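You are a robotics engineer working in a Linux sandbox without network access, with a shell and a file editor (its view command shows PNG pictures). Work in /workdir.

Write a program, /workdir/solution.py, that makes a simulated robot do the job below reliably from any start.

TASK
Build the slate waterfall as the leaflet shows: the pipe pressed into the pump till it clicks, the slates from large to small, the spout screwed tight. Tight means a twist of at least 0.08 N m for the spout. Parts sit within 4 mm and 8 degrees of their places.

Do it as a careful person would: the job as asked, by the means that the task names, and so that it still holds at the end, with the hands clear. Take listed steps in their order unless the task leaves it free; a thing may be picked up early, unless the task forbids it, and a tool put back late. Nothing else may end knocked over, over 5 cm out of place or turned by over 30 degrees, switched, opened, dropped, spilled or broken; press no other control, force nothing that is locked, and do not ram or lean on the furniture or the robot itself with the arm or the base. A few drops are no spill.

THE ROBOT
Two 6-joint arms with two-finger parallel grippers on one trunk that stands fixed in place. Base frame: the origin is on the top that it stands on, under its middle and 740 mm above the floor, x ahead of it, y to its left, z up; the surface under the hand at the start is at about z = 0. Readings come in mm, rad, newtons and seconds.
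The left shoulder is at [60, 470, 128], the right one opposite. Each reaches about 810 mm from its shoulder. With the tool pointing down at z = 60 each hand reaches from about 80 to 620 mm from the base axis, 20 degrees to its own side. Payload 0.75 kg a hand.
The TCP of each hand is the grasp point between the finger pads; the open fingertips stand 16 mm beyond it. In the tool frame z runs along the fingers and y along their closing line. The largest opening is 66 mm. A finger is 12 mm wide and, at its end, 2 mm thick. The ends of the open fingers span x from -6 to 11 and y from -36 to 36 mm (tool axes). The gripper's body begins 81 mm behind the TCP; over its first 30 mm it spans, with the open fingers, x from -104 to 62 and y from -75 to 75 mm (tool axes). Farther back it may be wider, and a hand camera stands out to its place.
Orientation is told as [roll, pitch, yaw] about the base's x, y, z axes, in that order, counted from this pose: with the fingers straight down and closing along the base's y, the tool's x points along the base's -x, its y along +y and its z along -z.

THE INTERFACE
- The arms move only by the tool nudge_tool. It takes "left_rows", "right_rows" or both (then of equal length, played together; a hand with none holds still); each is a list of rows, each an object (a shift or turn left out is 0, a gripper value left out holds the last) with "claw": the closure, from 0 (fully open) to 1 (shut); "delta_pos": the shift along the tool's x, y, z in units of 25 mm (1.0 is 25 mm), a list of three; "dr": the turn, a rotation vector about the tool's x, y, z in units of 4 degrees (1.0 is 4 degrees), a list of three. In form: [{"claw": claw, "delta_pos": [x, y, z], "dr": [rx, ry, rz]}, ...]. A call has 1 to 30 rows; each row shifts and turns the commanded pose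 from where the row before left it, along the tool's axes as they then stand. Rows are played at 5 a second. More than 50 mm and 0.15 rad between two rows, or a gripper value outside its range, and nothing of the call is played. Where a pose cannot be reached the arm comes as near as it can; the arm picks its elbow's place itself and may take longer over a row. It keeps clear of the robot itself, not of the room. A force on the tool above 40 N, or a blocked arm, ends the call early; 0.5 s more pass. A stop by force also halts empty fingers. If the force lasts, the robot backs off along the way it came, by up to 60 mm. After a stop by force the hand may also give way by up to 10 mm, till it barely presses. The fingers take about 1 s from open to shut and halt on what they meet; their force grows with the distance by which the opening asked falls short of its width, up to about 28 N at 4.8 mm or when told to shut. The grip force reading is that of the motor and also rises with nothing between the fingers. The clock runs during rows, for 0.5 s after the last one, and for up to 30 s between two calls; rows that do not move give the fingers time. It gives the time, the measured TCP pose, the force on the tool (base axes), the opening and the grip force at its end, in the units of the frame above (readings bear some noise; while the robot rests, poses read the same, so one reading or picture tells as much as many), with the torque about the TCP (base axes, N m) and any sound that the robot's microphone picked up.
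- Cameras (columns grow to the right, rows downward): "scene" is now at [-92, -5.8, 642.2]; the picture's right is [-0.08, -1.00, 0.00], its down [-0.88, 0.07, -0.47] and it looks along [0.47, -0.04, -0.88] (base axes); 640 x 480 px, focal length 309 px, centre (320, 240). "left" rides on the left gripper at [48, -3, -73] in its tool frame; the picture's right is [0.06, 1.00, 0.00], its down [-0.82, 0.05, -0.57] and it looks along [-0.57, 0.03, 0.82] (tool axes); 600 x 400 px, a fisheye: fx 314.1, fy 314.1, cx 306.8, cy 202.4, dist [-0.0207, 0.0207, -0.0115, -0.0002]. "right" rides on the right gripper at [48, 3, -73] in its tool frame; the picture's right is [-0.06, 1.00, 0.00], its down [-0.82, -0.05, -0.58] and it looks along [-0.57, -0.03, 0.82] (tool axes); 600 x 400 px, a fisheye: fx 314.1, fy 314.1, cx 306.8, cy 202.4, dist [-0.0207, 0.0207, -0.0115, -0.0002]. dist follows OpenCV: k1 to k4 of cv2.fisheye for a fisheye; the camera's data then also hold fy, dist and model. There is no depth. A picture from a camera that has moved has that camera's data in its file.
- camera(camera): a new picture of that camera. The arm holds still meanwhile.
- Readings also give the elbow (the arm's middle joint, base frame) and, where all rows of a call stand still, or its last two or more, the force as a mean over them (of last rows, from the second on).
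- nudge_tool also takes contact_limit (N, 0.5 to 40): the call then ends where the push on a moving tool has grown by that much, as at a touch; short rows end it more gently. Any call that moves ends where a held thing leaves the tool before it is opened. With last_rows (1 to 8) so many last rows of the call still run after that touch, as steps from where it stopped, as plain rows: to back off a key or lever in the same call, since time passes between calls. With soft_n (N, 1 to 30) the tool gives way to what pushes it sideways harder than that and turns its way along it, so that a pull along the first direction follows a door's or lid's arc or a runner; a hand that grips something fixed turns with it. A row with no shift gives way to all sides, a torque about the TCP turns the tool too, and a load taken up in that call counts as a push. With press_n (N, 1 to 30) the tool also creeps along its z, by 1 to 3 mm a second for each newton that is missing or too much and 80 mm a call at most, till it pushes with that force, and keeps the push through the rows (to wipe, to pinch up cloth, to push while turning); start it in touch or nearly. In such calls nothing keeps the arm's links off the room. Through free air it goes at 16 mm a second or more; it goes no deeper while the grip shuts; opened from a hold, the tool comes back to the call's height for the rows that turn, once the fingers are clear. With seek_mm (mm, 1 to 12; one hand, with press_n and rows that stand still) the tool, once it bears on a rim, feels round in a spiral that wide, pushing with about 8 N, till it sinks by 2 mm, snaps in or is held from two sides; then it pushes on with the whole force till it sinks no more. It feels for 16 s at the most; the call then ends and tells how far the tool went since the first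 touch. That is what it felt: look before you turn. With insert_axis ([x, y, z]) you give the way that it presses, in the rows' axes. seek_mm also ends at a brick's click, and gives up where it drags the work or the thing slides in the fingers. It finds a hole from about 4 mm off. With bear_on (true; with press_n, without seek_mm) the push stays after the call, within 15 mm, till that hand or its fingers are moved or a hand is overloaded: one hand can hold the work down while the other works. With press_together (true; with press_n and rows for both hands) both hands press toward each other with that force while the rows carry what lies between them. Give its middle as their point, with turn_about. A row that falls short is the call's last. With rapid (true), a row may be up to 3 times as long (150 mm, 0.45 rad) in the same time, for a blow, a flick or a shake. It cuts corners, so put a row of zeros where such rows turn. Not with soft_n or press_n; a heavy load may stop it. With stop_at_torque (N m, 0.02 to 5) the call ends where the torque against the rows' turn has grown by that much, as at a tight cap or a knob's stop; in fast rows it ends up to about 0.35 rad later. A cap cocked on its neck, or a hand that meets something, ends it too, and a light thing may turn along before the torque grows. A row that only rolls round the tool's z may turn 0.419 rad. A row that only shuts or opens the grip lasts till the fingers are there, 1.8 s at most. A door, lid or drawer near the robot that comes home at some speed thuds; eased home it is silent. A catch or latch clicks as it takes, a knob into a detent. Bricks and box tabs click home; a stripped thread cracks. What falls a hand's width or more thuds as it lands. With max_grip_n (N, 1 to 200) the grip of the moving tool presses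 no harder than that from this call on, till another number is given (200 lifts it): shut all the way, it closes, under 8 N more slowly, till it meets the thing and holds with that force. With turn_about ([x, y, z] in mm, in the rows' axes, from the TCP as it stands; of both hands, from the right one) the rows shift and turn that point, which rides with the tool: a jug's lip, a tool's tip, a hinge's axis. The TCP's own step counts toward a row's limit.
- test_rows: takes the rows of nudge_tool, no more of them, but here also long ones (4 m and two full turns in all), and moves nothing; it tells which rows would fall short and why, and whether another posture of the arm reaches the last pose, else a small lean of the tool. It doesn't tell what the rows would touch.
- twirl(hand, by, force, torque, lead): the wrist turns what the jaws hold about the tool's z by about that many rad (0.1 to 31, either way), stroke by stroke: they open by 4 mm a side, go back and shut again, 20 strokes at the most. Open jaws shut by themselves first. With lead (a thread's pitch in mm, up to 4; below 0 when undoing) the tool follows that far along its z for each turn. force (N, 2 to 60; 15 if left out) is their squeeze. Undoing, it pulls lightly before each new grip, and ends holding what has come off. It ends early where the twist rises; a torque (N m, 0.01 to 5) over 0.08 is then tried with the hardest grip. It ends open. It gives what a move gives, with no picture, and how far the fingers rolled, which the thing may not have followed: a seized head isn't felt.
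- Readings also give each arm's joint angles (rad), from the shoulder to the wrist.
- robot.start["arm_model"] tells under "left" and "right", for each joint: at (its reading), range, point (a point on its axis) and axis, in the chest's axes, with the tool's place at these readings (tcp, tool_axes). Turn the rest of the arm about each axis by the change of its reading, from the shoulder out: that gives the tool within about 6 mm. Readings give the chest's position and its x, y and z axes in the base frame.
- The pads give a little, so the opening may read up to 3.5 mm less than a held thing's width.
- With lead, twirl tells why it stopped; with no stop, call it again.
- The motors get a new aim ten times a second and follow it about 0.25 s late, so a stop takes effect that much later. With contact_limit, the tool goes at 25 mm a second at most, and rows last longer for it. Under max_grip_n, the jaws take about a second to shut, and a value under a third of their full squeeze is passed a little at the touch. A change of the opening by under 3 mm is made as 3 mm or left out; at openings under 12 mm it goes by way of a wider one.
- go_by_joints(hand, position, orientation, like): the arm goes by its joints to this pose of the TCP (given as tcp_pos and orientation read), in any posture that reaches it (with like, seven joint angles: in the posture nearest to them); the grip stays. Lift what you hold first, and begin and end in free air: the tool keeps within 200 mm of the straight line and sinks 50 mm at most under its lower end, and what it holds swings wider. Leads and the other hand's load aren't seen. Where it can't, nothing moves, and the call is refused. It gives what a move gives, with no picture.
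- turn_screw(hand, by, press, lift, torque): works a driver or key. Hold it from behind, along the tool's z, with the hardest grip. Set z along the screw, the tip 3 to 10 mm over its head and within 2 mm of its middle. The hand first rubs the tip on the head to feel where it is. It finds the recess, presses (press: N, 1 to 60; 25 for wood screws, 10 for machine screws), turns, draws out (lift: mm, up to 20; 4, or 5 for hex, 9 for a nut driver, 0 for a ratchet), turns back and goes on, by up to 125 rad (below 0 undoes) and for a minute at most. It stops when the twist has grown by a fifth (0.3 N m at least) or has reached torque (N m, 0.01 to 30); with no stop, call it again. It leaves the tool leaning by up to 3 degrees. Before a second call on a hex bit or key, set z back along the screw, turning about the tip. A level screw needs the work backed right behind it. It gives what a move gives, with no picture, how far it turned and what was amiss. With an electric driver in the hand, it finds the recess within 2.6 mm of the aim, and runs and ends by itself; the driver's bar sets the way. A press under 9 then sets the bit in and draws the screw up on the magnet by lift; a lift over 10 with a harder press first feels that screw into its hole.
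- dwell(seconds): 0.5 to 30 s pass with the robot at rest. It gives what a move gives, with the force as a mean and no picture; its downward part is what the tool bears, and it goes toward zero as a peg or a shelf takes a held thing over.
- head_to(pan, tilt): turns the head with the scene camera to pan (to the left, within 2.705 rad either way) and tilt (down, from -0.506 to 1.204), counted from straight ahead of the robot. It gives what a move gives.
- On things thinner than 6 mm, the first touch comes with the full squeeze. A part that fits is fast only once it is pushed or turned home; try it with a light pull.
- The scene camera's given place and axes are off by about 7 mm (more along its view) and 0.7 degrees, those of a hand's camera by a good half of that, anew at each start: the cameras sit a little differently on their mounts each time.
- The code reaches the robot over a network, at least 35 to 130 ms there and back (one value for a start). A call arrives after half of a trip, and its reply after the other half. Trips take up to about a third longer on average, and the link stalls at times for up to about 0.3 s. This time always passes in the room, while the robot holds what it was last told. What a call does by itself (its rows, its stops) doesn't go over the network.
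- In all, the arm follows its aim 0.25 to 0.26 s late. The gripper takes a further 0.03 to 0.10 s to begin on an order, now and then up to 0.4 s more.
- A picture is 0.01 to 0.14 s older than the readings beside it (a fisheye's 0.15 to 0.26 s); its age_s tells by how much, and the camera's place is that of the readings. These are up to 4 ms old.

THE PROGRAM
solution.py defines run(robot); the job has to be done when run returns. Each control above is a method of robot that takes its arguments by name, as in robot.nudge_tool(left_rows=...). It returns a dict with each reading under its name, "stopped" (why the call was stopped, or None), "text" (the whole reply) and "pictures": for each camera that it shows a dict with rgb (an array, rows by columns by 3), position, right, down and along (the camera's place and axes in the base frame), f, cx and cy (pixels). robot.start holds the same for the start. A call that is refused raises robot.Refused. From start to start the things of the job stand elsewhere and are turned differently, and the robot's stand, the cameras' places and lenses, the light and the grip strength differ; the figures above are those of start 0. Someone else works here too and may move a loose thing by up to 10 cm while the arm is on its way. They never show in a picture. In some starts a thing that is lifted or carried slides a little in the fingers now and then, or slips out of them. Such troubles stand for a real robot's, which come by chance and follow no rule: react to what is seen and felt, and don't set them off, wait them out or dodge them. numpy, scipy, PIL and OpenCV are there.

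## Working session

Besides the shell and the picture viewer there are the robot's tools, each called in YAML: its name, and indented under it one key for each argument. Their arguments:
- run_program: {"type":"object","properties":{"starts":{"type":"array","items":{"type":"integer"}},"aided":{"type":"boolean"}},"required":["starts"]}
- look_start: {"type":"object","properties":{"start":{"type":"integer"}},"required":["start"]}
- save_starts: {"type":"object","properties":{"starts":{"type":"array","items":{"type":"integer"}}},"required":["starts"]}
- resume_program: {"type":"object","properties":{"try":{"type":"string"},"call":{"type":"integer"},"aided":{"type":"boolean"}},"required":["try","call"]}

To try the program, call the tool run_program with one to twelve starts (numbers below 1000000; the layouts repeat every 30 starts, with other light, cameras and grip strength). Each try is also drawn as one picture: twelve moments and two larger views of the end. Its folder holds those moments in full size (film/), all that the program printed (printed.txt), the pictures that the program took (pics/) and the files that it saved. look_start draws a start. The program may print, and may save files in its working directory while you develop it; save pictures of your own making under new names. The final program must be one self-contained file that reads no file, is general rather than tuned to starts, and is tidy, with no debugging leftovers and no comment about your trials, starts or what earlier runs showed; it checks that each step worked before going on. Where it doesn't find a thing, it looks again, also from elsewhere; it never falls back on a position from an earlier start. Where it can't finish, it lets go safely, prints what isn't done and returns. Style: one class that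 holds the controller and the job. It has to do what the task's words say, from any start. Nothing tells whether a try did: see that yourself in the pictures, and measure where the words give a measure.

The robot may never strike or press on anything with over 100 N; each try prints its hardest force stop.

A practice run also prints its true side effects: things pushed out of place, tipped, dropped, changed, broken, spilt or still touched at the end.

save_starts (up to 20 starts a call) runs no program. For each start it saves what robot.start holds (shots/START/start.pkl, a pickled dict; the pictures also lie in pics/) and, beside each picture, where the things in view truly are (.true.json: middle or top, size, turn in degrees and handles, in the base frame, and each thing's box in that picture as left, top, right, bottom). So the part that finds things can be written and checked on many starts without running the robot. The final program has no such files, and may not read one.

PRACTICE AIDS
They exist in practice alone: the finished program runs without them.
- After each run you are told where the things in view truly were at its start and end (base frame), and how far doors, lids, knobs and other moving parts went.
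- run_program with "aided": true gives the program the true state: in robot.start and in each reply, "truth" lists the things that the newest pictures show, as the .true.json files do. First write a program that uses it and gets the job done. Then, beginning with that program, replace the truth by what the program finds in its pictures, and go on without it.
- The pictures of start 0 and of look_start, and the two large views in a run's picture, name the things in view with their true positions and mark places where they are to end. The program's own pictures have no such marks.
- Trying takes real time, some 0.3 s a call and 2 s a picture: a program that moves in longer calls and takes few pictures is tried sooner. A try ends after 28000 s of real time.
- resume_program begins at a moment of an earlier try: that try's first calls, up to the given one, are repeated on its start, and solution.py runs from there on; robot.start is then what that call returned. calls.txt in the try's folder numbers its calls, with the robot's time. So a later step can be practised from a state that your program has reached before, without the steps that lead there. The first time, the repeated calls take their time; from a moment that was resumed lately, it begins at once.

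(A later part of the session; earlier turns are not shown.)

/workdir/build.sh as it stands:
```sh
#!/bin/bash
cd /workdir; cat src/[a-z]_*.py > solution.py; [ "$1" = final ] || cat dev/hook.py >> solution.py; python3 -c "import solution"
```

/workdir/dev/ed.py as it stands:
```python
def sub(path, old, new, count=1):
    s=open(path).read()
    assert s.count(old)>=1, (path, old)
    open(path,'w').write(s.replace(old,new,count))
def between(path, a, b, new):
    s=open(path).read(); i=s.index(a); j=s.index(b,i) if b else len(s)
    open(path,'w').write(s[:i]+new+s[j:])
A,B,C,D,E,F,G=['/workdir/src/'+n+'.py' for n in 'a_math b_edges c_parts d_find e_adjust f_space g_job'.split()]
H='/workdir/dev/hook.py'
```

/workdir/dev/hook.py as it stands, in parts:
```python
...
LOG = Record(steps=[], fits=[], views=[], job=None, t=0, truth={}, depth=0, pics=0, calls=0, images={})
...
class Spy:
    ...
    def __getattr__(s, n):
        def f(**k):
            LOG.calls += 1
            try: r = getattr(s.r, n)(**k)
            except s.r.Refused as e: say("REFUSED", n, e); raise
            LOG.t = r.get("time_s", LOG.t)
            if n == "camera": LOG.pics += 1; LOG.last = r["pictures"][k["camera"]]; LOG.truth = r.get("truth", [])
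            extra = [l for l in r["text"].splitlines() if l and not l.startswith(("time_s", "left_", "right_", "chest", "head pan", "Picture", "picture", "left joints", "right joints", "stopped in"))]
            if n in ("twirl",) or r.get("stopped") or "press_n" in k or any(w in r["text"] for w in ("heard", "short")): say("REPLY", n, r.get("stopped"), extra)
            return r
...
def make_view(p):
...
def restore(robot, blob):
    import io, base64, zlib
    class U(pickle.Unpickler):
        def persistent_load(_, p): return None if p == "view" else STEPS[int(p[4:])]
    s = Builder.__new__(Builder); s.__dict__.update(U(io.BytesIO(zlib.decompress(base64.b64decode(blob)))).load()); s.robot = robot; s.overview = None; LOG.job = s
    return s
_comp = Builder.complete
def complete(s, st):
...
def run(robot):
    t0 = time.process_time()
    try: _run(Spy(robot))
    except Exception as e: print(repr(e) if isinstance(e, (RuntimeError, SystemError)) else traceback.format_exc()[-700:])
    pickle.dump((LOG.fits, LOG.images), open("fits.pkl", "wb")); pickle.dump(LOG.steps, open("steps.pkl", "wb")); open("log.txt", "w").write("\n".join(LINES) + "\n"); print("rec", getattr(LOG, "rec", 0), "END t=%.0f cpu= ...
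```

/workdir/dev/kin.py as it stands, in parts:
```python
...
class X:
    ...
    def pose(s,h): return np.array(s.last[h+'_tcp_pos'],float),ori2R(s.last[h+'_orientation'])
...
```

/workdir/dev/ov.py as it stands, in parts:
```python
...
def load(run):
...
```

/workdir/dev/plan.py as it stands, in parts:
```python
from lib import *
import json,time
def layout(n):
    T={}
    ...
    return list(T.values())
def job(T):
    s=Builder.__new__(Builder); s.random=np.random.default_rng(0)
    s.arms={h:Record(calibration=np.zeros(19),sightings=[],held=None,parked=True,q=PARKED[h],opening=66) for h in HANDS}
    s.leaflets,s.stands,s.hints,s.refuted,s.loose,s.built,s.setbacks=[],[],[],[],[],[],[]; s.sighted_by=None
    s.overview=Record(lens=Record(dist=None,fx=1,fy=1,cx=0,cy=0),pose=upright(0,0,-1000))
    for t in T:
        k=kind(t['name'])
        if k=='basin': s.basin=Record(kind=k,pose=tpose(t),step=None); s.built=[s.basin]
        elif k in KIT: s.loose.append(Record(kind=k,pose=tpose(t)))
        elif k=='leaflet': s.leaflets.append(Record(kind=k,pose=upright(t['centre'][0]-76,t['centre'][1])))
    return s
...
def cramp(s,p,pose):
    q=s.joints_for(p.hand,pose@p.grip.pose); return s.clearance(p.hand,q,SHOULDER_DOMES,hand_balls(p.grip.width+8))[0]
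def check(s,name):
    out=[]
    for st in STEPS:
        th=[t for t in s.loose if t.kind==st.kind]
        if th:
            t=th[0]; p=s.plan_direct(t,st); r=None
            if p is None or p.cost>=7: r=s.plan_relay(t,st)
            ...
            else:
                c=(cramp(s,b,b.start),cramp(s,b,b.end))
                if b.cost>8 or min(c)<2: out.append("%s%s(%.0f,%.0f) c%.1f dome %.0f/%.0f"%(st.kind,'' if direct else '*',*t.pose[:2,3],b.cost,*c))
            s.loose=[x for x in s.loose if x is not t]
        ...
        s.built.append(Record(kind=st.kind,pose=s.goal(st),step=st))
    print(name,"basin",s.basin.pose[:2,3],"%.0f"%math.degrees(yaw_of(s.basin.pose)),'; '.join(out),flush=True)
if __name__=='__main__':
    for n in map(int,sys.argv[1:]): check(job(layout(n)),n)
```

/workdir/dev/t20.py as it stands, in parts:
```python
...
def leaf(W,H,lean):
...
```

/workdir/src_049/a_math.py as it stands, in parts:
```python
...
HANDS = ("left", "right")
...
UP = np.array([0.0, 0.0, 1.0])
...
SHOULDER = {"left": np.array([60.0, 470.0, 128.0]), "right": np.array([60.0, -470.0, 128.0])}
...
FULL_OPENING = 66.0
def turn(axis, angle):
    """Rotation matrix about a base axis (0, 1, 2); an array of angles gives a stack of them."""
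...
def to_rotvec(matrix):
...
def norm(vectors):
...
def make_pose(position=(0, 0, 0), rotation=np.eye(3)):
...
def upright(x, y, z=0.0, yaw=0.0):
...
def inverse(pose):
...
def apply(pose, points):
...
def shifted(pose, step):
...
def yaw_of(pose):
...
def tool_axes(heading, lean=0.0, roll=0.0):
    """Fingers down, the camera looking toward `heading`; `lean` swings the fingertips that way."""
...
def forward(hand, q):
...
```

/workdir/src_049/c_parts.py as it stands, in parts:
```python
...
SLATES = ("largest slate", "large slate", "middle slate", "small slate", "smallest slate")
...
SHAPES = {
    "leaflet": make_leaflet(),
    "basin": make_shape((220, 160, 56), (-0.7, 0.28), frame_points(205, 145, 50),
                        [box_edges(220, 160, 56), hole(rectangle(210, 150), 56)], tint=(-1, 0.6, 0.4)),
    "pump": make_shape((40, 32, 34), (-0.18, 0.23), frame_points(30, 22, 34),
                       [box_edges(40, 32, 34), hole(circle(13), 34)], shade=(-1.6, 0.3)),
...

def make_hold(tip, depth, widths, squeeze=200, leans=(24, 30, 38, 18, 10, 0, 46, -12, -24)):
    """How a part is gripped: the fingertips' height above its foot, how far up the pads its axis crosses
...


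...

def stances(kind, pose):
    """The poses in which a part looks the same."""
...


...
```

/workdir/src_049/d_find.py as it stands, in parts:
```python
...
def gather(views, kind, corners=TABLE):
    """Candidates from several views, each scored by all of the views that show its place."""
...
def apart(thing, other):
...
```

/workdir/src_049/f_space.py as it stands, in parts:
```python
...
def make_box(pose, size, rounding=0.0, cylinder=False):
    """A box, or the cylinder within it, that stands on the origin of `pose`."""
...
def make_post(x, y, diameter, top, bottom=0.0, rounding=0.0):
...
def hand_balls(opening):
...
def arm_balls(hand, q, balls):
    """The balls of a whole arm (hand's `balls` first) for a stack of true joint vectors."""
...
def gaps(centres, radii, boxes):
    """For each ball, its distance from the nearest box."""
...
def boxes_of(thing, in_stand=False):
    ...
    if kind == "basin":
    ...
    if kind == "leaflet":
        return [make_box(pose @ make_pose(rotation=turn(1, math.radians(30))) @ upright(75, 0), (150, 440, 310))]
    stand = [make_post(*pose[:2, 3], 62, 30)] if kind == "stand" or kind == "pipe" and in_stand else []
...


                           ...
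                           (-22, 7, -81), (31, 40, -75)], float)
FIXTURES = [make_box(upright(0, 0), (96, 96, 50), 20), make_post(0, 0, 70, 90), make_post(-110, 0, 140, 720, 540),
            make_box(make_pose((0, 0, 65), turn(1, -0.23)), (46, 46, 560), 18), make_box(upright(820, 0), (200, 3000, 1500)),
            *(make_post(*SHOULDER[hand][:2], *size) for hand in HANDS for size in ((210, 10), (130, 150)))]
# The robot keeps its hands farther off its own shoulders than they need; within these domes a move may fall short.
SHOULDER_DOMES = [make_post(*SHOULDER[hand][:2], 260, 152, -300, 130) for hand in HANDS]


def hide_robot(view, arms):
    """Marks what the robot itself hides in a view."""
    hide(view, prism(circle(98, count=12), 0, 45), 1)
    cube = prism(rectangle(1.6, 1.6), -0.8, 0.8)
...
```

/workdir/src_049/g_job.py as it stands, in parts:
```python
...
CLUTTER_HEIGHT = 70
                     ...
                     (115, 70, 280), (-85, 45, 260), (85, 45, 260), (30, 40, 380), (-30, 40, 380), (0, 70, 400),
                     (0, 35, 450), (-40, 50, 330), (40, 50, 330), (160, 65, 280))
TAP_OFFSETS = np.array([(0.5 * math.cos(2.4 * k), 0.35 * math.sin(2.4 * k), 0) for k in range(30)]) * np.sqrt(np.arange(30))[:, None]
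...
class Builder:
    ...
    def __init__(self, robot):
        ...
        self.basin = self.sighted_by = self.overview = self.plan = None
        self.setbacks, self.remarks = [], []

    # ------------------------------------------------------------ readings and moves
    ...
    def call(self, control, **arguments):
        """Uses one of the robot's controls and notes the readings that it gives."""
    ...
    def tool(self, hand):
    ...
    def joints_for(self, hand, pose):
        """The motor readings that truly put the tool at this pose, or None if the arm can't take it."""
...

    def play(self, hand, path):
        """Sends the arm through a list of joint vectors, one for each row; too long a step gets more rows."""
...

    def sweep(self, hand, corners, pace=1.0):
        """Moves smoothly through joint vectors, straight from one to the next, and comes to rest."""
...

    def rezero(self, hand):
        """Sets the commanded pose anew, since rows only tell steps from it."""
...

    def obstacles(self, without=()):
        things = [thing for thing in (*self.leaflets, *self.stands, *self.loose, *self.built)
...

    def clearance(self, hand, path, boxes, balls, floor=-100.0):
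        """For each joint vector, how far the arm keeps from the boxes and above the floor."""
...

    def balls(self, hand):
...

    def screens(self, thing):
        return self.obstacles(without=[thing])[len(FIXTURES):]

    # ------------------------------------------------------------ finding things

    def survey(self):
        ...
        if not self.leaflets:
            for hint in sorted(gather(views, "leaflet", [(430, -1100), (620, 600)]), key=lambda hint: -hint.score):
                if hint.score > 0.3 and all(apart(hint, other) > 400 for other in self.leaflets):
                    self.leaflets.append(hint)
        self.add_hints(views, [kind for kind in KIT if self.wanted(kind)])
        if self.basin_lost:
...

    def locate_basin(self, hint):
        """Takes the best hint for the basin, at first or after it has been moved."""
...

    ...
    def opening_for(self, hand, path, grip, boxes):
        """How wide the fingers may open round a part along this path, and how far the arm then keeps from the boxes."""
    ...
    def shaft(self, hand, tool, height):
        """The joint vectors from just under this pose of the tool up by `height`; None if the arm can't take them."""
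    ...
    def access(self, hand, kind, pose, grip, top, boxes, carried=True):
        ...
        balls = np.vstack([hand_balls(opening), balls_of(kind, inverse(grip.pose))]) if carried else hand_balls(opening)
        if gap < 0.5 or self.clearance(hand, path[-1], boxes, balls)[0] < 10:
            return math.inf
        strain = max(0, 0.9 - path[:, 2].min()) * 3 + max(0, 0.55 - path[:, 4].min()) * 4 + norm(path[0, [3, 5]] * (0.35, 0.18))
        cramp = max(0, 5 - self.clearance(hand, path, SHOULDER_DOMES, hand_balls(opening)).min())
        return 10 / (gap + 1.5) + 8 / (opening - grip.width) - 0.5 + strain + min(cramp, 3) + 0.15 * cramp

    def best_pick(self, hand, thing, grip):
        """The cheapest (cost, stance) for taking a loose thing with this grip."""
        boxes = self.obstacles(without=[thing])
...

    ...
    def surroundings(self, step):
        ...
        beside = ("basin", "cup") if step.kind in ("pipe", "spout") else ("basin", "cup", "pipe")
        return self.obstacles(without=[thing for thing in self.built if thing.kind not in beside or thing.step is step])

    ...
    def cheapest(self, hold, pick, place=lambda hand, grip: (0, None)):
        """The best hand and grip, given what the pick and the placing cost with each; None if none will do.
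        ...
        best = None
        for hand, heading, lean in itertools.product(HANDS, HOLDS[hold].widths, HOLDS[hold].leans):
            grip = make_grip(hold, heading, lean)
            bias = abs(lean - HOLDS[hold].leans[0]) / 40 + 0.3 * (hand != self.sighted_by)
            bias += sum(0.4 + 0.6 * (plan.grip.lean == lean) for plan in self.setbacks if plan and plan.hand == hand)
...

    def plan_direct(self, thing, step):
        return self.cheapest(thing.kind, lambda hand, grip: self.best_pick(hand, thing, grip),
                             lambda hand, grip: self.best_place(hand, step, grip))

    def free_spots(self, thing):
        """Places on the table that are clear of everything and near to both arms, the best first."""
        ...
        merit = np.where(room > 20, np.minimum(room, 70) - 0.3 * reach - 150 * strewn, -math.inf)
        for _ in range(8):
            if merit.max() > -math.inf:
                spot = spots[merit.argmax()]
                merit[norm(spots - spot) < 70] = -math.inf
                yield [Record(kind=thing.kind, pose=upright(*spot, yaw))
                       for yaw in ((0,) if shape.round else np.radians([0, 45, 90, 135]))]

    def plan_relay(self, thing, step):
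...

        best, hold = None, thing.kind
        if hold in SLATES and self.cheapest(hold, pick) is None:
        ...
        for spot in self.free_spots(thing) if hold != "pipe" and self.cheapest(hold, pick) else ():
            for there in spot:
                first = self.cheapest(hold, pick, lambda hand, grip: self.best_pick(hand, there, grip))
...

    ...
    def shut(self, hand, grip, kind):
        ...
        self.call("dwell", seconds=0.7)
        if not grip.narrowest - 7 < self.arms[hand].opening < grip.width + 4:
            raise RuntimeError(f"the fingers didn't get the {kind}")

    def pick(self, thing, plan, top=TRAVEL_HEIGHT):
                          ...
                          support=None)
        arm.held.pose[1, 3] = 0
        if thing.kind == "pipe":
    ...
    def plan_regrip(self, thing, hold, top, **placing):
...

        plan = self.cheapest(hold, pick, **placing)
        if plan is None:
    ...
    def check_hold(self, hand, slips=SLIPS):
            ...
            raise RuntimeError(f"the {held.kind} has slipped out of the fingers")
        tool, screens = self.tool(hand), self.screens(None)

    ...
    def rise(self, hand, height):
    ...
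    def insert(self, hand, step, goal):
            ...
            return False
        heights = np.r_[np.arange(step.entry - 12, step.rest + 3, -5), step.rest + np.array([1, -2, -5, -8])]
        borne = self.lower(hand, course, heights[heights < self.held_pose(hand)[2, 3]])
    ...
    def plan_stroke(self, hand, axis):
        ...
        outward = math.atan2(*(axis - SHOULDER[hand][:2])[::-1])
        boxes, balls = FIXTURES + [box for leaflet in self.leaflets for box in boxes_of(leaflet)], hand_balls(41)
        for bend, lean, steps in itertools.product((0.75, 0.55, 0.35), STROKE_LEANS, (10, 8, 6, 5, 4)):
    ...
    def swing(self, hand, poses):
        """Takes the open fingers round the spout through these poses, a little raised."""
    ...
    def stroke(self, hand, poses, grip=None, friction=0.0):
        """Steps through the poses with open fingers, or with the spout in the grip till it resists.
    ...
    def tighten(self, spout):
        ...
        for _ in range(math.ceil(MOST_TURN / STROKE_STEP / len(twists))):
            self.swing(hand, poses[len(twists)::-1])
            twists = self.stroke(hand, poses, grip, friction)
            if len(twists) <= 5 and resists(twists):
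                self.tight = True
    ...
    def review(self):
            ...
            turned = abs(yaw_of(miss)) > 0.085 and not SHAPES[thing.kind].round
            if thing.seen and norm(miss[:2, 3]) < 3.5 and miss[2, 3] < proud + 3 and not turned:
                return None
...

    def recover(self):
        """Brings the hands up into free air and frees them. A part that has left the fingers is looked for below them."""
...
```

```bash
cd /workdir; cat > dev/e1.py <<'E'
exec(open('/workdir/dev/ed.py').read())
# shoulder guards, wall
between(F,'FIXTURES = [','\n\ndef hide_robot','''FIXTURES = [make_box(upright(0, 0), (96, 96, 50), 20), make_post(0, 0, 70, 90), make_post(-110, 0, 140, 720, 540),
            make_box(make_pose((0, 0, 65), turn(1, -0.23)), (46, 46, 560), 18),
            *(make_post(*SHOULDER[hand][:2], *size) for hand in HANDS for size in ((210, 10), (130, 150)))]
# The robot refuses to come this near to its own shoulders, give or take some 12 mm.
SHOULDER_GUARDS = [make_post(*SHOULDER[hand][:2], *size, -50) for hand in HANDS for size in ((230, 90), (110, 180))]


def wall_behind(leaflet_pose):
    return make_box(leaflet_pose @ upright(285, 0), (200, 3000, 1500))
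''')
sub(G,'''        self.setbacks, self.remarks = [], []
''','''        self.setbacks, self.remarks, self.tested = [], [], {}
        self.wall = wall_behind(upright(470, 0))
''')
between(G,'    def obstacles(self','    def clearance','''    def screens(self, *without):
        """The boxes of all known things but these."""
        things = [thing for thing in (*self.leaflets, *self.stands, *self.loose, *self.built)
                  if not any(thing is x for x in without)]
        return [box for thing in things for box in boxes_of(thing, any(thing is x for x in self.loose))]

    def obstacles(self, *without):
        return [*FIXTURES, self.wall, *self.screens(*without)]

''')
sub(G,'''    def screens(self, thing):
        return self.obstacles(without=[thing])[len(FIXTURES):]

''','')
s=open(G).read()
s=s.replace('self.obstacles(without=[thing])','self.obstacles(thing)').replace('self.screens(None)','self.screens()')
s=s.replace('self.obstacles(without=[thing for thing in self.built if thing.kind not in beside or thing.step is step])','self.obstacles(*(thing for thing in self.built if thing.kind not in beside or thing.step is step))')
s=s.replace('FIXTURES + [box for leaflet in self.leaflets for box in boxes_of(leaflet)], hand_balls(41)','self.obstacles(*self.built), hand_balls(41)')
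open(G,'w').write(s)
sub(G,'''            for hint in sorted(gather(views, "leaflet", [(430, -1100), (620, 600)]), key=lambda hint: -hint.score):
                if hint.score > 0.3 and all(apart(hint, other) > 400 for other in self.leaflets):
                    self.leaflets.append(hint)
''','''            self.locate_leaflets(views)
''')
sub(G,'''    def locate_basin(self''','''    def locate_leaflets(self, views):
        """Finds the job's leaflet, which stands before the wall, and those of the kits to either side."""
        for corners in [(400, -350), (640, 550)], [(400, -1200), (640, -450)], [(230, 700), (480, 1250)]:
            hint = max(gather(views, "leaflet", corners), key=lambda hint: hint.score, default=None)
            if hint and hint.score > 0.3:
                self.leaflets.append(hint)
                if corners[0][1] < 0 < corners[1][1]:
                    self.wall = wall_behind(hint.pose)

    def locate_basin(self''')
sub(G,'''(0, 35, 450), (-40, 50, 330), (40, 50, 330), (160, 65, 280))''','''(0, 35, 450), (-40, 50, 330), (40, 50, 330), (160, 65, 280), (25, 35, 300), (-25, 35, 300),
                     (20, 50, 420), (-20, 50, 420), (40, 26, 350), (-20, 26, 430), (0, 26, 300), (0, 35, 360))''')
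# rows
between(G,'    def play(self','    def sweep','''    def rows_along(self, hand, poses):
        """The rows that take the commanded pose through these poses."""
        poses = [forward(hand, self.arms[hand].aim), *poses]
        return [{"delta_pos": (step[:3, 3] / 25).tolist(), "dr": (to_rotvec(step[:3, :3]) / math.radians(4)).tolist()}
                for step in (inverse(before) @ after for before, after in zip(poses, poses[1:]))]

    def play(self, hand, path):
        """Sends the arm through a list of joint vectors, one for each row; too long a step gets more rows."""
        arm, poses = self.arms[hand], []
        for before, after in zip([arm.aim, *path], path):
            step = inverse(forward(hand, before)) @ forward(hand, after)
            count = int(max(norm(step[:3, 3]) / 42, norm(to_rotvec(step[:3, :3])) / 0.125)) + 1
            poses += [forward(hand, q) for q in np.linspace(before, after, count + 1)[1:]]
        rows, arm.parked = self.rows_along(hand, poses), False
        for first in range(0, len(rows), 30):
            reply = self.call("nudge_tool", **{f"{hand}_rows": rows[first:first + 30]})
            if reply["stopped"] or "would meet" in reply["text"]:
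                arm.aim = arm.q
                raise RuntimeError(f"the {hand} arm was stopped: {reply['stopped'] or 'too near to the robot'}")
        arm.aim = path[-1]

    def accepted(self, hand, path, opening):
        """Asks the robot whether it would go down along this path of joint vectors, given from the bottom up."""
        key = (hand, *np.round(path[0], 2), round(opening))
        if key not in self.tested:
            joints = [*np.linspace(self.arms[hand].aim, path[-1], 10)[1:], *path[::-1]]
            rows = [dict(row, claw=1 - opening / FULL_OPENING)
                    for row in self.rows_along(hand, [forward(hand, q) for q in joints])]
            try:
                self.tested[key] = "fall short" not in self.robot.test_rows(**{f"{hand}_rows": rows})["text"]
            except self.robot.Refused:
                return False
        return self.tested[key]

''')
sub(G,'''        if gap < 0.5 or self.clearance(hand, path[-1], boxes, balls)[0] < 10:
            return math.inf
''','''        room = gaps(*arm_balls(hand, path, hand_balls(opening)), SHOULDER_GUARDS).min()
        if gap < 0.5 or room < -15 or self.clearance(hand, path[-1], boxes, balls)[0] < 10:
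            return math.inf
        if room < 15 and not self.accepted(hand, path, min(opening + 6, FULL_OPENING)):
            return math.inf
''')
between(G,'        cramp = max(0, 5','\n    def best_pick','''        return 10 / (gap + 1.5) + 8 / (opening - grip.width) - 0.5 + strain + 0.08 * max(0, 15 - room)
''')
# holds with offsets
between(C,'def make_hold(','def stances','''def make_hold(tip, depth, ways, squeeze=200, leans=(24, 30, 38, 18, 10, 0, 46, -12, -24)):
    """How a part is gripped: the fingertips' height above its foot, how far up the pads it is held, the force,
    and the hand's leans. Each of the `ways` is the hand's heading (degrees from the part's length), the width
    between the fingers, and perhaps how far to the hand's left of the part's middle they grip."""
    return Record(tip=tip, depth=depth, ways=ways, squeeze=squeeze, leans=leans)


HOLDS = {"pump": make_hold(14, 9, [(0, 32), (90, 40)]), "jacket": make_hold(7, 9, [(0, 50)], squeeze=9),
         "pipe": make_hold(31, 12, [(0, 12)], leans=(41,)),
         "stud": make_hold(148.5, 4, [(0, 8)], leans=(0, 10, 18, 26, 34, -12)),
         "deck": make_hold(9, 6, [(heading, 28) for heading in range(0, 180, 15)], leans=(41,)),
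         "cup": make_hold(22, 10.5, [(0, 38)], squeeze=15), "spacer": make_hold(2.5, 6, [(0, 24)]),
         "spout": make_hold(1.5, 5, [(0, 25)]),
         **{name: make_hold(1.5, 4.5, [(0, SHAPES[name].size[1])]) for name in SLATES}}
# Holds that only do for moving a part out of a tight spot: the jacket by a wall, a slate askew.
ASKEW = ([(12, 60)], [(20, 59)], [(30, 59)], [(25, 52), (45, 58)], [(35, 46), (65, 51), (90, 52)])
MAKESHIFTS = {"jacket": make_hold(11, 9, [(0, 8, 21), (0, 8, -21), (90, 8, 25), (90, 8, -25)], squeeze=9),
              **{name: make_hold(1.5, 4.5, [(side * heading, width) for heading, width in ways for side in (1, -1)])
                 for name, ways in zip(SLATES, ASKEW)}}


def make_grip(hold, lean, heading, width, aside=0):
    """One way to hold a part; its pose is the tool's in the part's frame. A part held askew turns in the grip."""
    slant = math.radians(lean)
    axes = tool_axes(math.radians(heading), slant)
    height = hold.tip + hold.depth * math.cos(slant) + max(5.5 * math.sin(slant), -3.5 * math.sin(slant))
    return Record(pose=make_pose(height * UP - axes @ (2.5, -aside, 16 - hold.depth), axes), lean=lean,
                  squeeze=hold.squeeze, width=width)


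''')
sub(G,'''        for hand, heading, lean in itertools.product(HANDS, HOLDS[hold].widths, HOLDS[hold].leans):
            grip = make_grip(hold, heading, lean)
            bias = abs(lean - HOLDS[hold].leans[0]) / 40''','''        for hand, way, lean in itertools.product(HANDS, hold.ways, hold.leans):
            grip = make_grip(hold, lean, *way)
            bias = abs(lean - hold.leans[0]) / 40''')
sub(G,'return self.cheapest(thing.kind, lambda','return self.cheapest(HOLDS[thing.kind], lambda')
between(G,'        best, hold = None, thing.kind','            for there in spot:','''        best, hold = None, HOLDS[thing.kind]
        usual = self.cheapest(hold, pick)
        makeshift = thing.kind in MAKESHIFTS and (not usual or usual.cost > 5) and self.cheapest(MAKESHIFTS[thing.kind], pick)
        if makeshift and (not usual or makeshift.cost + 2 < usual.cost):
            hold = MAKESHIFTS[thing.kind]
        for spot in self.free_spots(thing) if thing.kind != "pipe" and (usual or makeshift) else ():
''')
sub(G,'plan = self.cheapest(hold, pick, **placing)','plan = self.cheapest(HOLDS[hold], pick, **placing)')
sub(G,'''        if not grip.narrowest - 7 < self.arms[hand].opening < grip.width + 4:''','''        if not max(min(grip.width, SHAPES[kind].size[1]) - 7, 2) < self.arms[hand].opening < grip.width + 4:''')
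sub(G,'arm.held.pose[1, 3] = 0','arm.held.pose[1, 3] = inverse(plan.grip.pose)[1, 3]')
sub(G,'step.rest + np.array([1, -2, -5, -8])]','step.rest + np.array([1, -2, -5, -8, -11])]')
sub(G,'''            self.swing(hand, poses[len(twists)::-1])
            twists = self.stroke(hand, poses, grip, friction)''','''            self.swing(hand, poses[len(twists)::-1])
            self.rezero(hand)
            twists = self.stroke(hand, poses, grip, friction)''')
sub(G,'''            if thing.seen and norm(miss[:2, 3]) < 3.5 and miss[2, 3] < proud + 3 and not turned:''','''            aside = norm(miss[:2, 3]) > (6 if thing.step.guide == "pipe" else 3.5)
            if thing.seen and not aside and not turned and miss[2, 3] < proud + 3:''')
sub(G,'''                for _ in range(8):
                    if self.clearance(hand, arm.q, self.screens(), self.balls(hand), CLUTTER_HEIGHT)[0] < 12:
                        self.rise(hand, 30)
                self.rezero(hand)
''','''                self.retreat(hand)
''')
sub(G,'''    def recover(self):''','''    def retreat(self, hand):
        """Draws a hand up till it is in free air; toward its shoulder too, where it can't go straight up."""
        arm = self.arms[hand]
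        for _ in range(9):
            if self.clearance(hand, arm.q, self.screens() + SHOULDER_GUARDS, self.balls(hand), CLUTTER_HEIGHT)[0] < 12:
                q = self.joints_for(hand, shifted(self.tool(hand), 30 * UP))
                self.sweep(hand, [arm.q - (0, 0.06, 0, 0, 0, 0) if q is None else q], 0.7)
        arm.aim = arm.q
        self.rezero(hand)

    def recover(self):''')
E
python3 dev/e1.py; grep -n "SHOULDER_DOMES\|narrowest\|\.widths\|make_grip\|without" src/*.py dev/hook.py dev/plan*.py; ./build.sh
cat > dev/oracle.py <<'E'
from lib import *
X=np.array([(7,3,8),(19,19,-20),(28,31,-73),(14,79,-89),(60,7,-87),(-104,28,-108)],float); R=[108,115,106,96,47,182]
def guard(hand,pose,op):
    F=np.vstack([np.linspace(X[0],X[1],3),np.linspace(X[1],X[2],4)[1:]]); F=np.vstack([F,F*(-1,1,1)])+(0,op/2,0); B=np.vstack([F,X[3:]]); c=apply(pose,np.vstack([B,B*(1,-1,1)]))-SHOULDER[hand]*(1,1,0)
    x,y,z=c[:,0],np.abs(c[:,1]),c[:,2]; flat=np.max([x-R[0],y-R[0],x*math.cos(R[1]/100)+y*math.sin(R[1]/100)-R[2]],0)
    return min(np.maximum(flat,z-R[3]).min(),np.maximum(np.hypot(x,y)-R[4],z-R[5]).min())
E
python3 - <<'E'
exec(open('/workdir/dev/ed.py').read())
P='/workdir/dev/plan.py'
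sub(P,"s.sighted_by=None\n","s.sighted_by=None; s.wall=wall_behind(upright(490,0)); s.n=0\n    def acc(h,path,op): s.n+=1; return min(guard(h,forward(h,q),op) for q in path)>4\n    s.accepted=acc\n")
sub(P,"import json,time","import json,time\nfrom oracle import guard")
sub(P,"    return s\n","    s.leaflets=[Record(kind='leaflet',pose=upright(*xy)) for xy in LEAF[n_]]; s.wall=wall_behind(s.leaflets[0].pose)\n    return s\n")
sub(P,"def job(T):","LEAF=pickle.load(open('/workdir/dev/leaf.pkl','rb'))\ndef job(T,n_):")
sub(P,"job(layout(n))","job(layout(n),n)")
sub(P,"return s.clearance(p.hand,q,SHOULDER_DOMES,hand_balls(p.grip.width+8))[0]","return guard(p.hand,forward(p.hand,q),p.grip.width+11)")
sub(P,"b.cost>8 or min(c)<2","b.cost>7 or min(c)<12")
sub(P,"""'; '.join(out),""","""'tests',s.n,'; '.join(out),""")
sub(P,'"%s%s(%.0f,%.0f) c%.1f dome %.0f/%.0f"%(st.kind,\'\' if direct else \'*\',*t.pose[:2,3],b.cost,*c)','"%s%s(%.0f,%.0f) w%d l%d c%.1f g%.0f/%.0f"%(st.kind,\'\' if direct else \'*\',*t.pose[:2,3],b.grip.width,b.grip.lean,b.cost,*c)')
E
cd dev; cat > t.py <<'E'
from lib import *
L={}
for n in range(2,30):
    d=pickle.load(open('/workdir/shots/%d/start.pkl'%n,'rb')); v=make_view(d['pictures']['scene'])
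    h=max(gather([v],"leaflet",[(400,-350),(640,550)]),key=lambda h:h.score); x,y=h.pose[:2,3]; L[n]=[(x,y),(x,y-890),(x-180,y+900)]; print(n,round(x),round(y),'%.2f'%h.score,end='; ')
pickle.dump(L,open('leaf.pkl','wb'))
E
python3 t.py; (python3 plan.py $(seq 2 15) > p1.txt &  python3 plan.py $(seq 16 29) > p2.txt; wait); cat p1.txt p2.txt
```

```text
src/c_parts.py:128:def make_grip(hold, lean, heading, width, aside=0):
src/f_space.py:72:    """Points all over a part, as balls without a radius."""
src/g_job.py:180:    def screens(self, *without):
src/g_job.py:183:                  if not any(thing is x for x in without)]
src/g_job.py:186:    def obstacles(self, *without):
src/g_job.py:187:        return [*FIXTURES, self.wall, *self.screens(*without)]
src/g_job.py:592:            grip = make_grip(hold, lean, *way)
dev/plan.py:21:    q=s.joints_for(p.hand,pose@p.grip.pose); return s.clearance(p.hand,q,SHOULDER_DOMES,hand_balls(p.grip.width+8))[0]
dev/plan2.py:14:        grip=make_grip(k,0,lean); best=(-999,'reach')
2 502 32 0.63; 3 518 6 0.80; 4 514 23 0.73; 5 517 103 0.70; 6 525 198 0.56; 7 505 210 0.52; 8 521 0 0.88; 9 483 41 0.57; 10 527 -32 0.83; 11 512 81 0.72; 12 514 63 0.73; 13 513 106 0.77; 14 516 -8 0.66; 15 509 254 0.87; 16 526 19 0.41; 17 538 218 0.73; 18 522 80 0.74; 19 523 65 0.50; 20 476 -8 0.65; 21 466 58 0.76; 22 520 9 0.77; 23 537 115 0.66; 24 522 19 0.66; 25 445 80 0.32; 26 539 8 0.68; 27 512 10 0.56; 28 524 219 0.77; 29 518 44 0.82; 2 basin [286.  12.] -85 tests 178 ?spou
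3 basin [328.  -9.] -89 tests 19 ?spou
4 basin [327. -47.] -180 tests 159 ?spou
5 basin [316. 134.] -85 tests 48 ?spou
6 basin [335. 201.] -73 tests 135 ?spou
7 basin [217. 177.] 157 tests 216 pipe(204,520) w12 l41 c1.8 g3/171; NONE spacer(653,-40); ?spou
8 basin [324. -34.] -87 tests 2 ?spou
9 basin [299.  54.] -26 tests 130 ?spou
10 basin [300.   7.] -95 tests 25 pipe(187,370) w12 l41 c1.7 g7/311; small slate(260,-360) w44 l24 c1.6 g10/338; smallest slate(216,-453) w40 l46 c3.0 g10/326; ?spou
11 basin [310. 112.] -87 tests 85 ?spou
12 basin [305. -10.] -90 tests 80 ?spou
13 basin [206.  77.] 19 tests 82 spacer(184,-406) w24 l24 c3.0 g5/362; ?spou
14 basin [320.   2.] -88 tests 95 cup(247,-408) w38 l24 c3.7 g6/397; ?spou
15 basin [385. 252.] -89 tests 17 ?spou
16 basin [323.  87.] -88 tests 84 ?spou
17 basin [320. 157.] -91 tests 30 largest slate*(183,101) w60 l24 c8.6 g188/26; ?spou
18 basin [307.  45.] -87 tests 74 ?spou
19 basin [374.  29.] -180 tests 59 ?spou
20 basin [270.  -2.] -88 tests 135 ?spou
21 basin [272.  67.] -92 tests 94 ?spou
22 basin [306.  61.] 10 tests 16 ?spou
23 basin [305.  90.] -90 tests 12 ?spou
24 basin [299.  84.] -76 tests 6 ?spou
25 basin [345.  80.] -96 tests 53 NONE spacer(472,92); ?spou
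26 basin [305. -10.] -90 tests 23 ?spou
27 basin [247. -31.] -3 tests 91 ?spou
28 basin [256. 133.] -174 tests 29 jacket(149,318) w50 l30 c3.0 g9/189; ?spou
29 basin [204.  35.] 172 tests 38 NONE largest slate(35,-315); ?spou
```

```bash
cd /workdir/dev; sed -i 's/(150, 440, 310)/(150, 428, 310)/' ../src/f_space.py; cat > plan2.py <<'E'
from plan import *
import plan
def why(s,t,hold,hands=HANDS):
    for hand in hands:
        R=[]
        for way,lean in itertools.product(hold.ways,hold.leans):
            g=make_grip(hold,lean,*way)
            for st in stances(t.kind,t.pose):
                path=s.shaft(hand,st@g.pose,100)
                if path is None: continue
                op,gap=s.opening_for(hand,path,g,s.obstacles(t)); room=gaps(*arm_balls(hand,path,hand_balls(op)),SHOULDER_GUARDS).min()
                o=min(guard(hand,forward(hand,q),g.width+7) for q in path); top=s.clearance(hand,path[-1],s.obstacles(t),hand_balls(op))[0]
                R.append((round(min(gap,o,top-9),1),'gap %.0f room %.0f oracle %.0f top %.0f'%(gap,room,o,top),way,lean,round(math.degrees(yaw_of(st)))))
        for r in sorted(R)[::-1][:4]: print(hand,r)
def near(s,xy): return min(s.loose,key=lambda t:norm(t.pose[:2,3]-xy))
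if __name__=='__main__':
    LEAF[7][0]=(519,211); s=job(layout(7),7); t=near(s,(653,-40)); why(s,t,HOLDS['spacer'])
    s=job(layout(29),29); t=near(s,(35,-315)); print(math.degrees(yaw_of(t.pose))); why(s,t,HOLDS[t.kind]); why(s,t,MAKESHIFTS[t.kind])
    print([(x.kind,x.pose[:2,3]) for x in s.loose])
E
python3 plan2.py | sed 's/np.float64//g'
```

```text
right ((7.1), 'gap 8 room 179 oracle 421 top 16', (0, 24), 46, 50)
right ((4.6), 'gap 13 room 182 oracle 431 top 14', (0, 24), 46, 35)
171.0
right ((-9.6), 'gap 13 room -3 oracle -10 top 47', (0, 56), 30, -9)
right ((-9.7), 'gap 15 room -5 oracle -10 top 47', (0, 56), -24, 171)
right ((-10.5), 'gap 13 room -8 oracle -10 top 45', (0, 56), 24, -9)
right ((-11.6), 'gap 13 room -12 oracle -12 top 42', (0, 56), 18, -9)
right ((0.8), 'gap 18 room 8 oracle 1 top 58', (-12, 60), 46, -9)
right ((-3.2), 'gap 18 room 8 oracle -3 top 58', (-12, 60), 38, -9)
right ((-6.0), 'gap 17 room 7 oracle -6 top 57', (-12, 60), 30, -9)
right ((-7.1), 'gap 20 room 6 oracle -7 top 57', (-12, 60), -24, 171)
[('pump', array([182., 374.])), ('jacket', array([260., 488.])), ('deck', array([421., 284.])), ('largest slate', array([  35., -315.])), ('spacer', array([ 153., -133.])), ('large slate', array([ 490., -256.])), ('spacer', array([ 168., -179.])), ('middle slate', array([385., -58.])), ('spacer', array([ 589., -350.])), ('small slate', array([ 358., -178.])), ('spacer', array([ 339., -330.])), ('smallest slate', array([ 253., -329.])), ('cup', array([ 330., -256.])), ('cup', array([ 246., -221.])), ('pipe', array([271., 380.]))]
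```

View /workdir/shots/29/pics/000_scene.png

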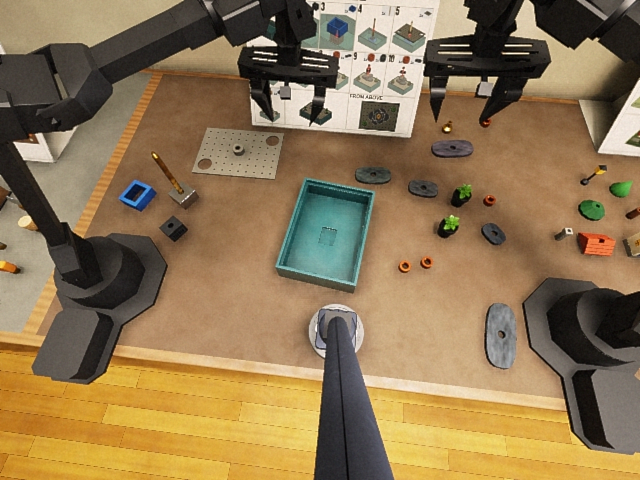

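```bash
cd /workdir; cat > dev/e2.py <<'E'
exec(open('/workdir/dev/ed.py').read())
sub(C,'''between the fingers, and perhaps how far to the hand's left of the part's middle they grip."""''','''between the fingers, and perhaps the x and y at which they grip, if not at the part's middle."""''')
between(C,'# Holds that only do','def stances','''# Holds that only do for moving a part out of a tight spot: the jacket by a wall, a slate askew or toward an end.
ASKEW = ([(12, 60)], [(20, 59)], [(30, 59)], [(25, 52), (45, 58)], [(35, 46), (65, 51), (90, 52)])
MAKESHIFTS = {"jacket": make_hold(11, 9, [(0, 8, 0, 21), (0, 8, 0, -21), (90, 8, 25, 0), (90, 8, -25, 0)], squeeze=9),
              **{name: make_hold(1.5, 4.5, [(side * heading, width, share * SHAPES[name].size[0])
                                            for heading, width in ways for side in (1, -1)
                                            for share in ((0, 0.2, -0.2) if heading <= 20 else (0,))])
                 for name, ways in zip(SLATES, ASKEW)}}


def make_grip(hold, lean, heading, width, x=0, y=0):
    """One way to hold a part; its pose is the tool's in the part's frame."""
    slant = math.radians(lean)
    axes = tool_axes(math.radians(heading), slant)
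    height = hold.tip + hold.depth * math.cos(slant) + max(5.5 * math.sin(slant), -3.5 * math.sin(slant))
    return Record(pose=make_pose((x, y, height) - axes @ (2.5, 0, 16 - hold.depth), axes), lean=lean,
                  squeeze=hold.squeeze, width=width, cost=abs(lean - hold.leans[0]) / 40 + math.hypot(x, y) / 25)


''')
sub(G,"bias = abs(lean - hold.leans[0]) / 40 + 0.3","bias = grip.cost + 0.3")
E
python3 dev/e2.py; ./build.sh; cd dev; python3 plan2.py | sed 's/np.float64//g' | tail -6 | head -5; python3 - <<'E'
import pickle
L=pickle.load(open('leaf.pkl','rb')); L[7][0]=(519,211); L[25][0]=(520,80); pickle.dump(L,open('leaf.pkl','wb'))
E
python3 plan.py 7 25 29 17 6 9
```

```text
right ((-11.6), 'gap 13 room -12 oracle -12 top 42', (0, 56), 18, -9)
right ((4.6), 'gap 30 room 20 oracle 5 top 70', (-12, 60, -24.8), 46, -9)
right ((0.8), 'gap 18 room 8 oracle 1 top 58', (-12, 60, 0), 46, -9)
right ((0.7), 'gap 30 room 20 oracle 1 top 70', (-12, 60, -24.8), 38, -9)
right ((-2.4), 'gap 30 room 20 oracle -2 top 70', (-12, 60, -24.8), 30, -9)
7 basin [217. 177.] 157 tests 216 pipe(204,520) w12 l41 c1.8 g3/171; ?spou
25 basin [345.  80.] -96 tests 53 ?spou
29 basin [204.  35.] 172 tests 1096 largest slate*(35,-315) w60 l30 c7.6 g-4/420; ?spou
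17 basin [320. 157.] -91 tests 37 largest slate*(183,101) w60 l24 c8.6 g188/26; ?spou
6 basin [335. 201.] -73 tests 135 ?spou
9 basin [299.  54.] -26 tests 130 ?spou
```

```bash
cd /workdir; sed -i 's/if room < 15 and not self.accepted/if room < 28 and not self.accepted/' src/g_job.py; python3 - <<'E'
exec(open('/workdir/dev/ed.py').read())
sub(H,'if n in ("twirl",) or r.get("stopped")','if n == "test_rows": LOG.tests = getattr(LOG, "tests", 0) + 1; LOG.calls -= 0\n            elif r.get("stopped")')
sub(H,'"END t=%.0f','"tests", getattr(LOG, "tests", 0), "END t=%.0f')
E
./build.sh
```

```text
(no output)
```

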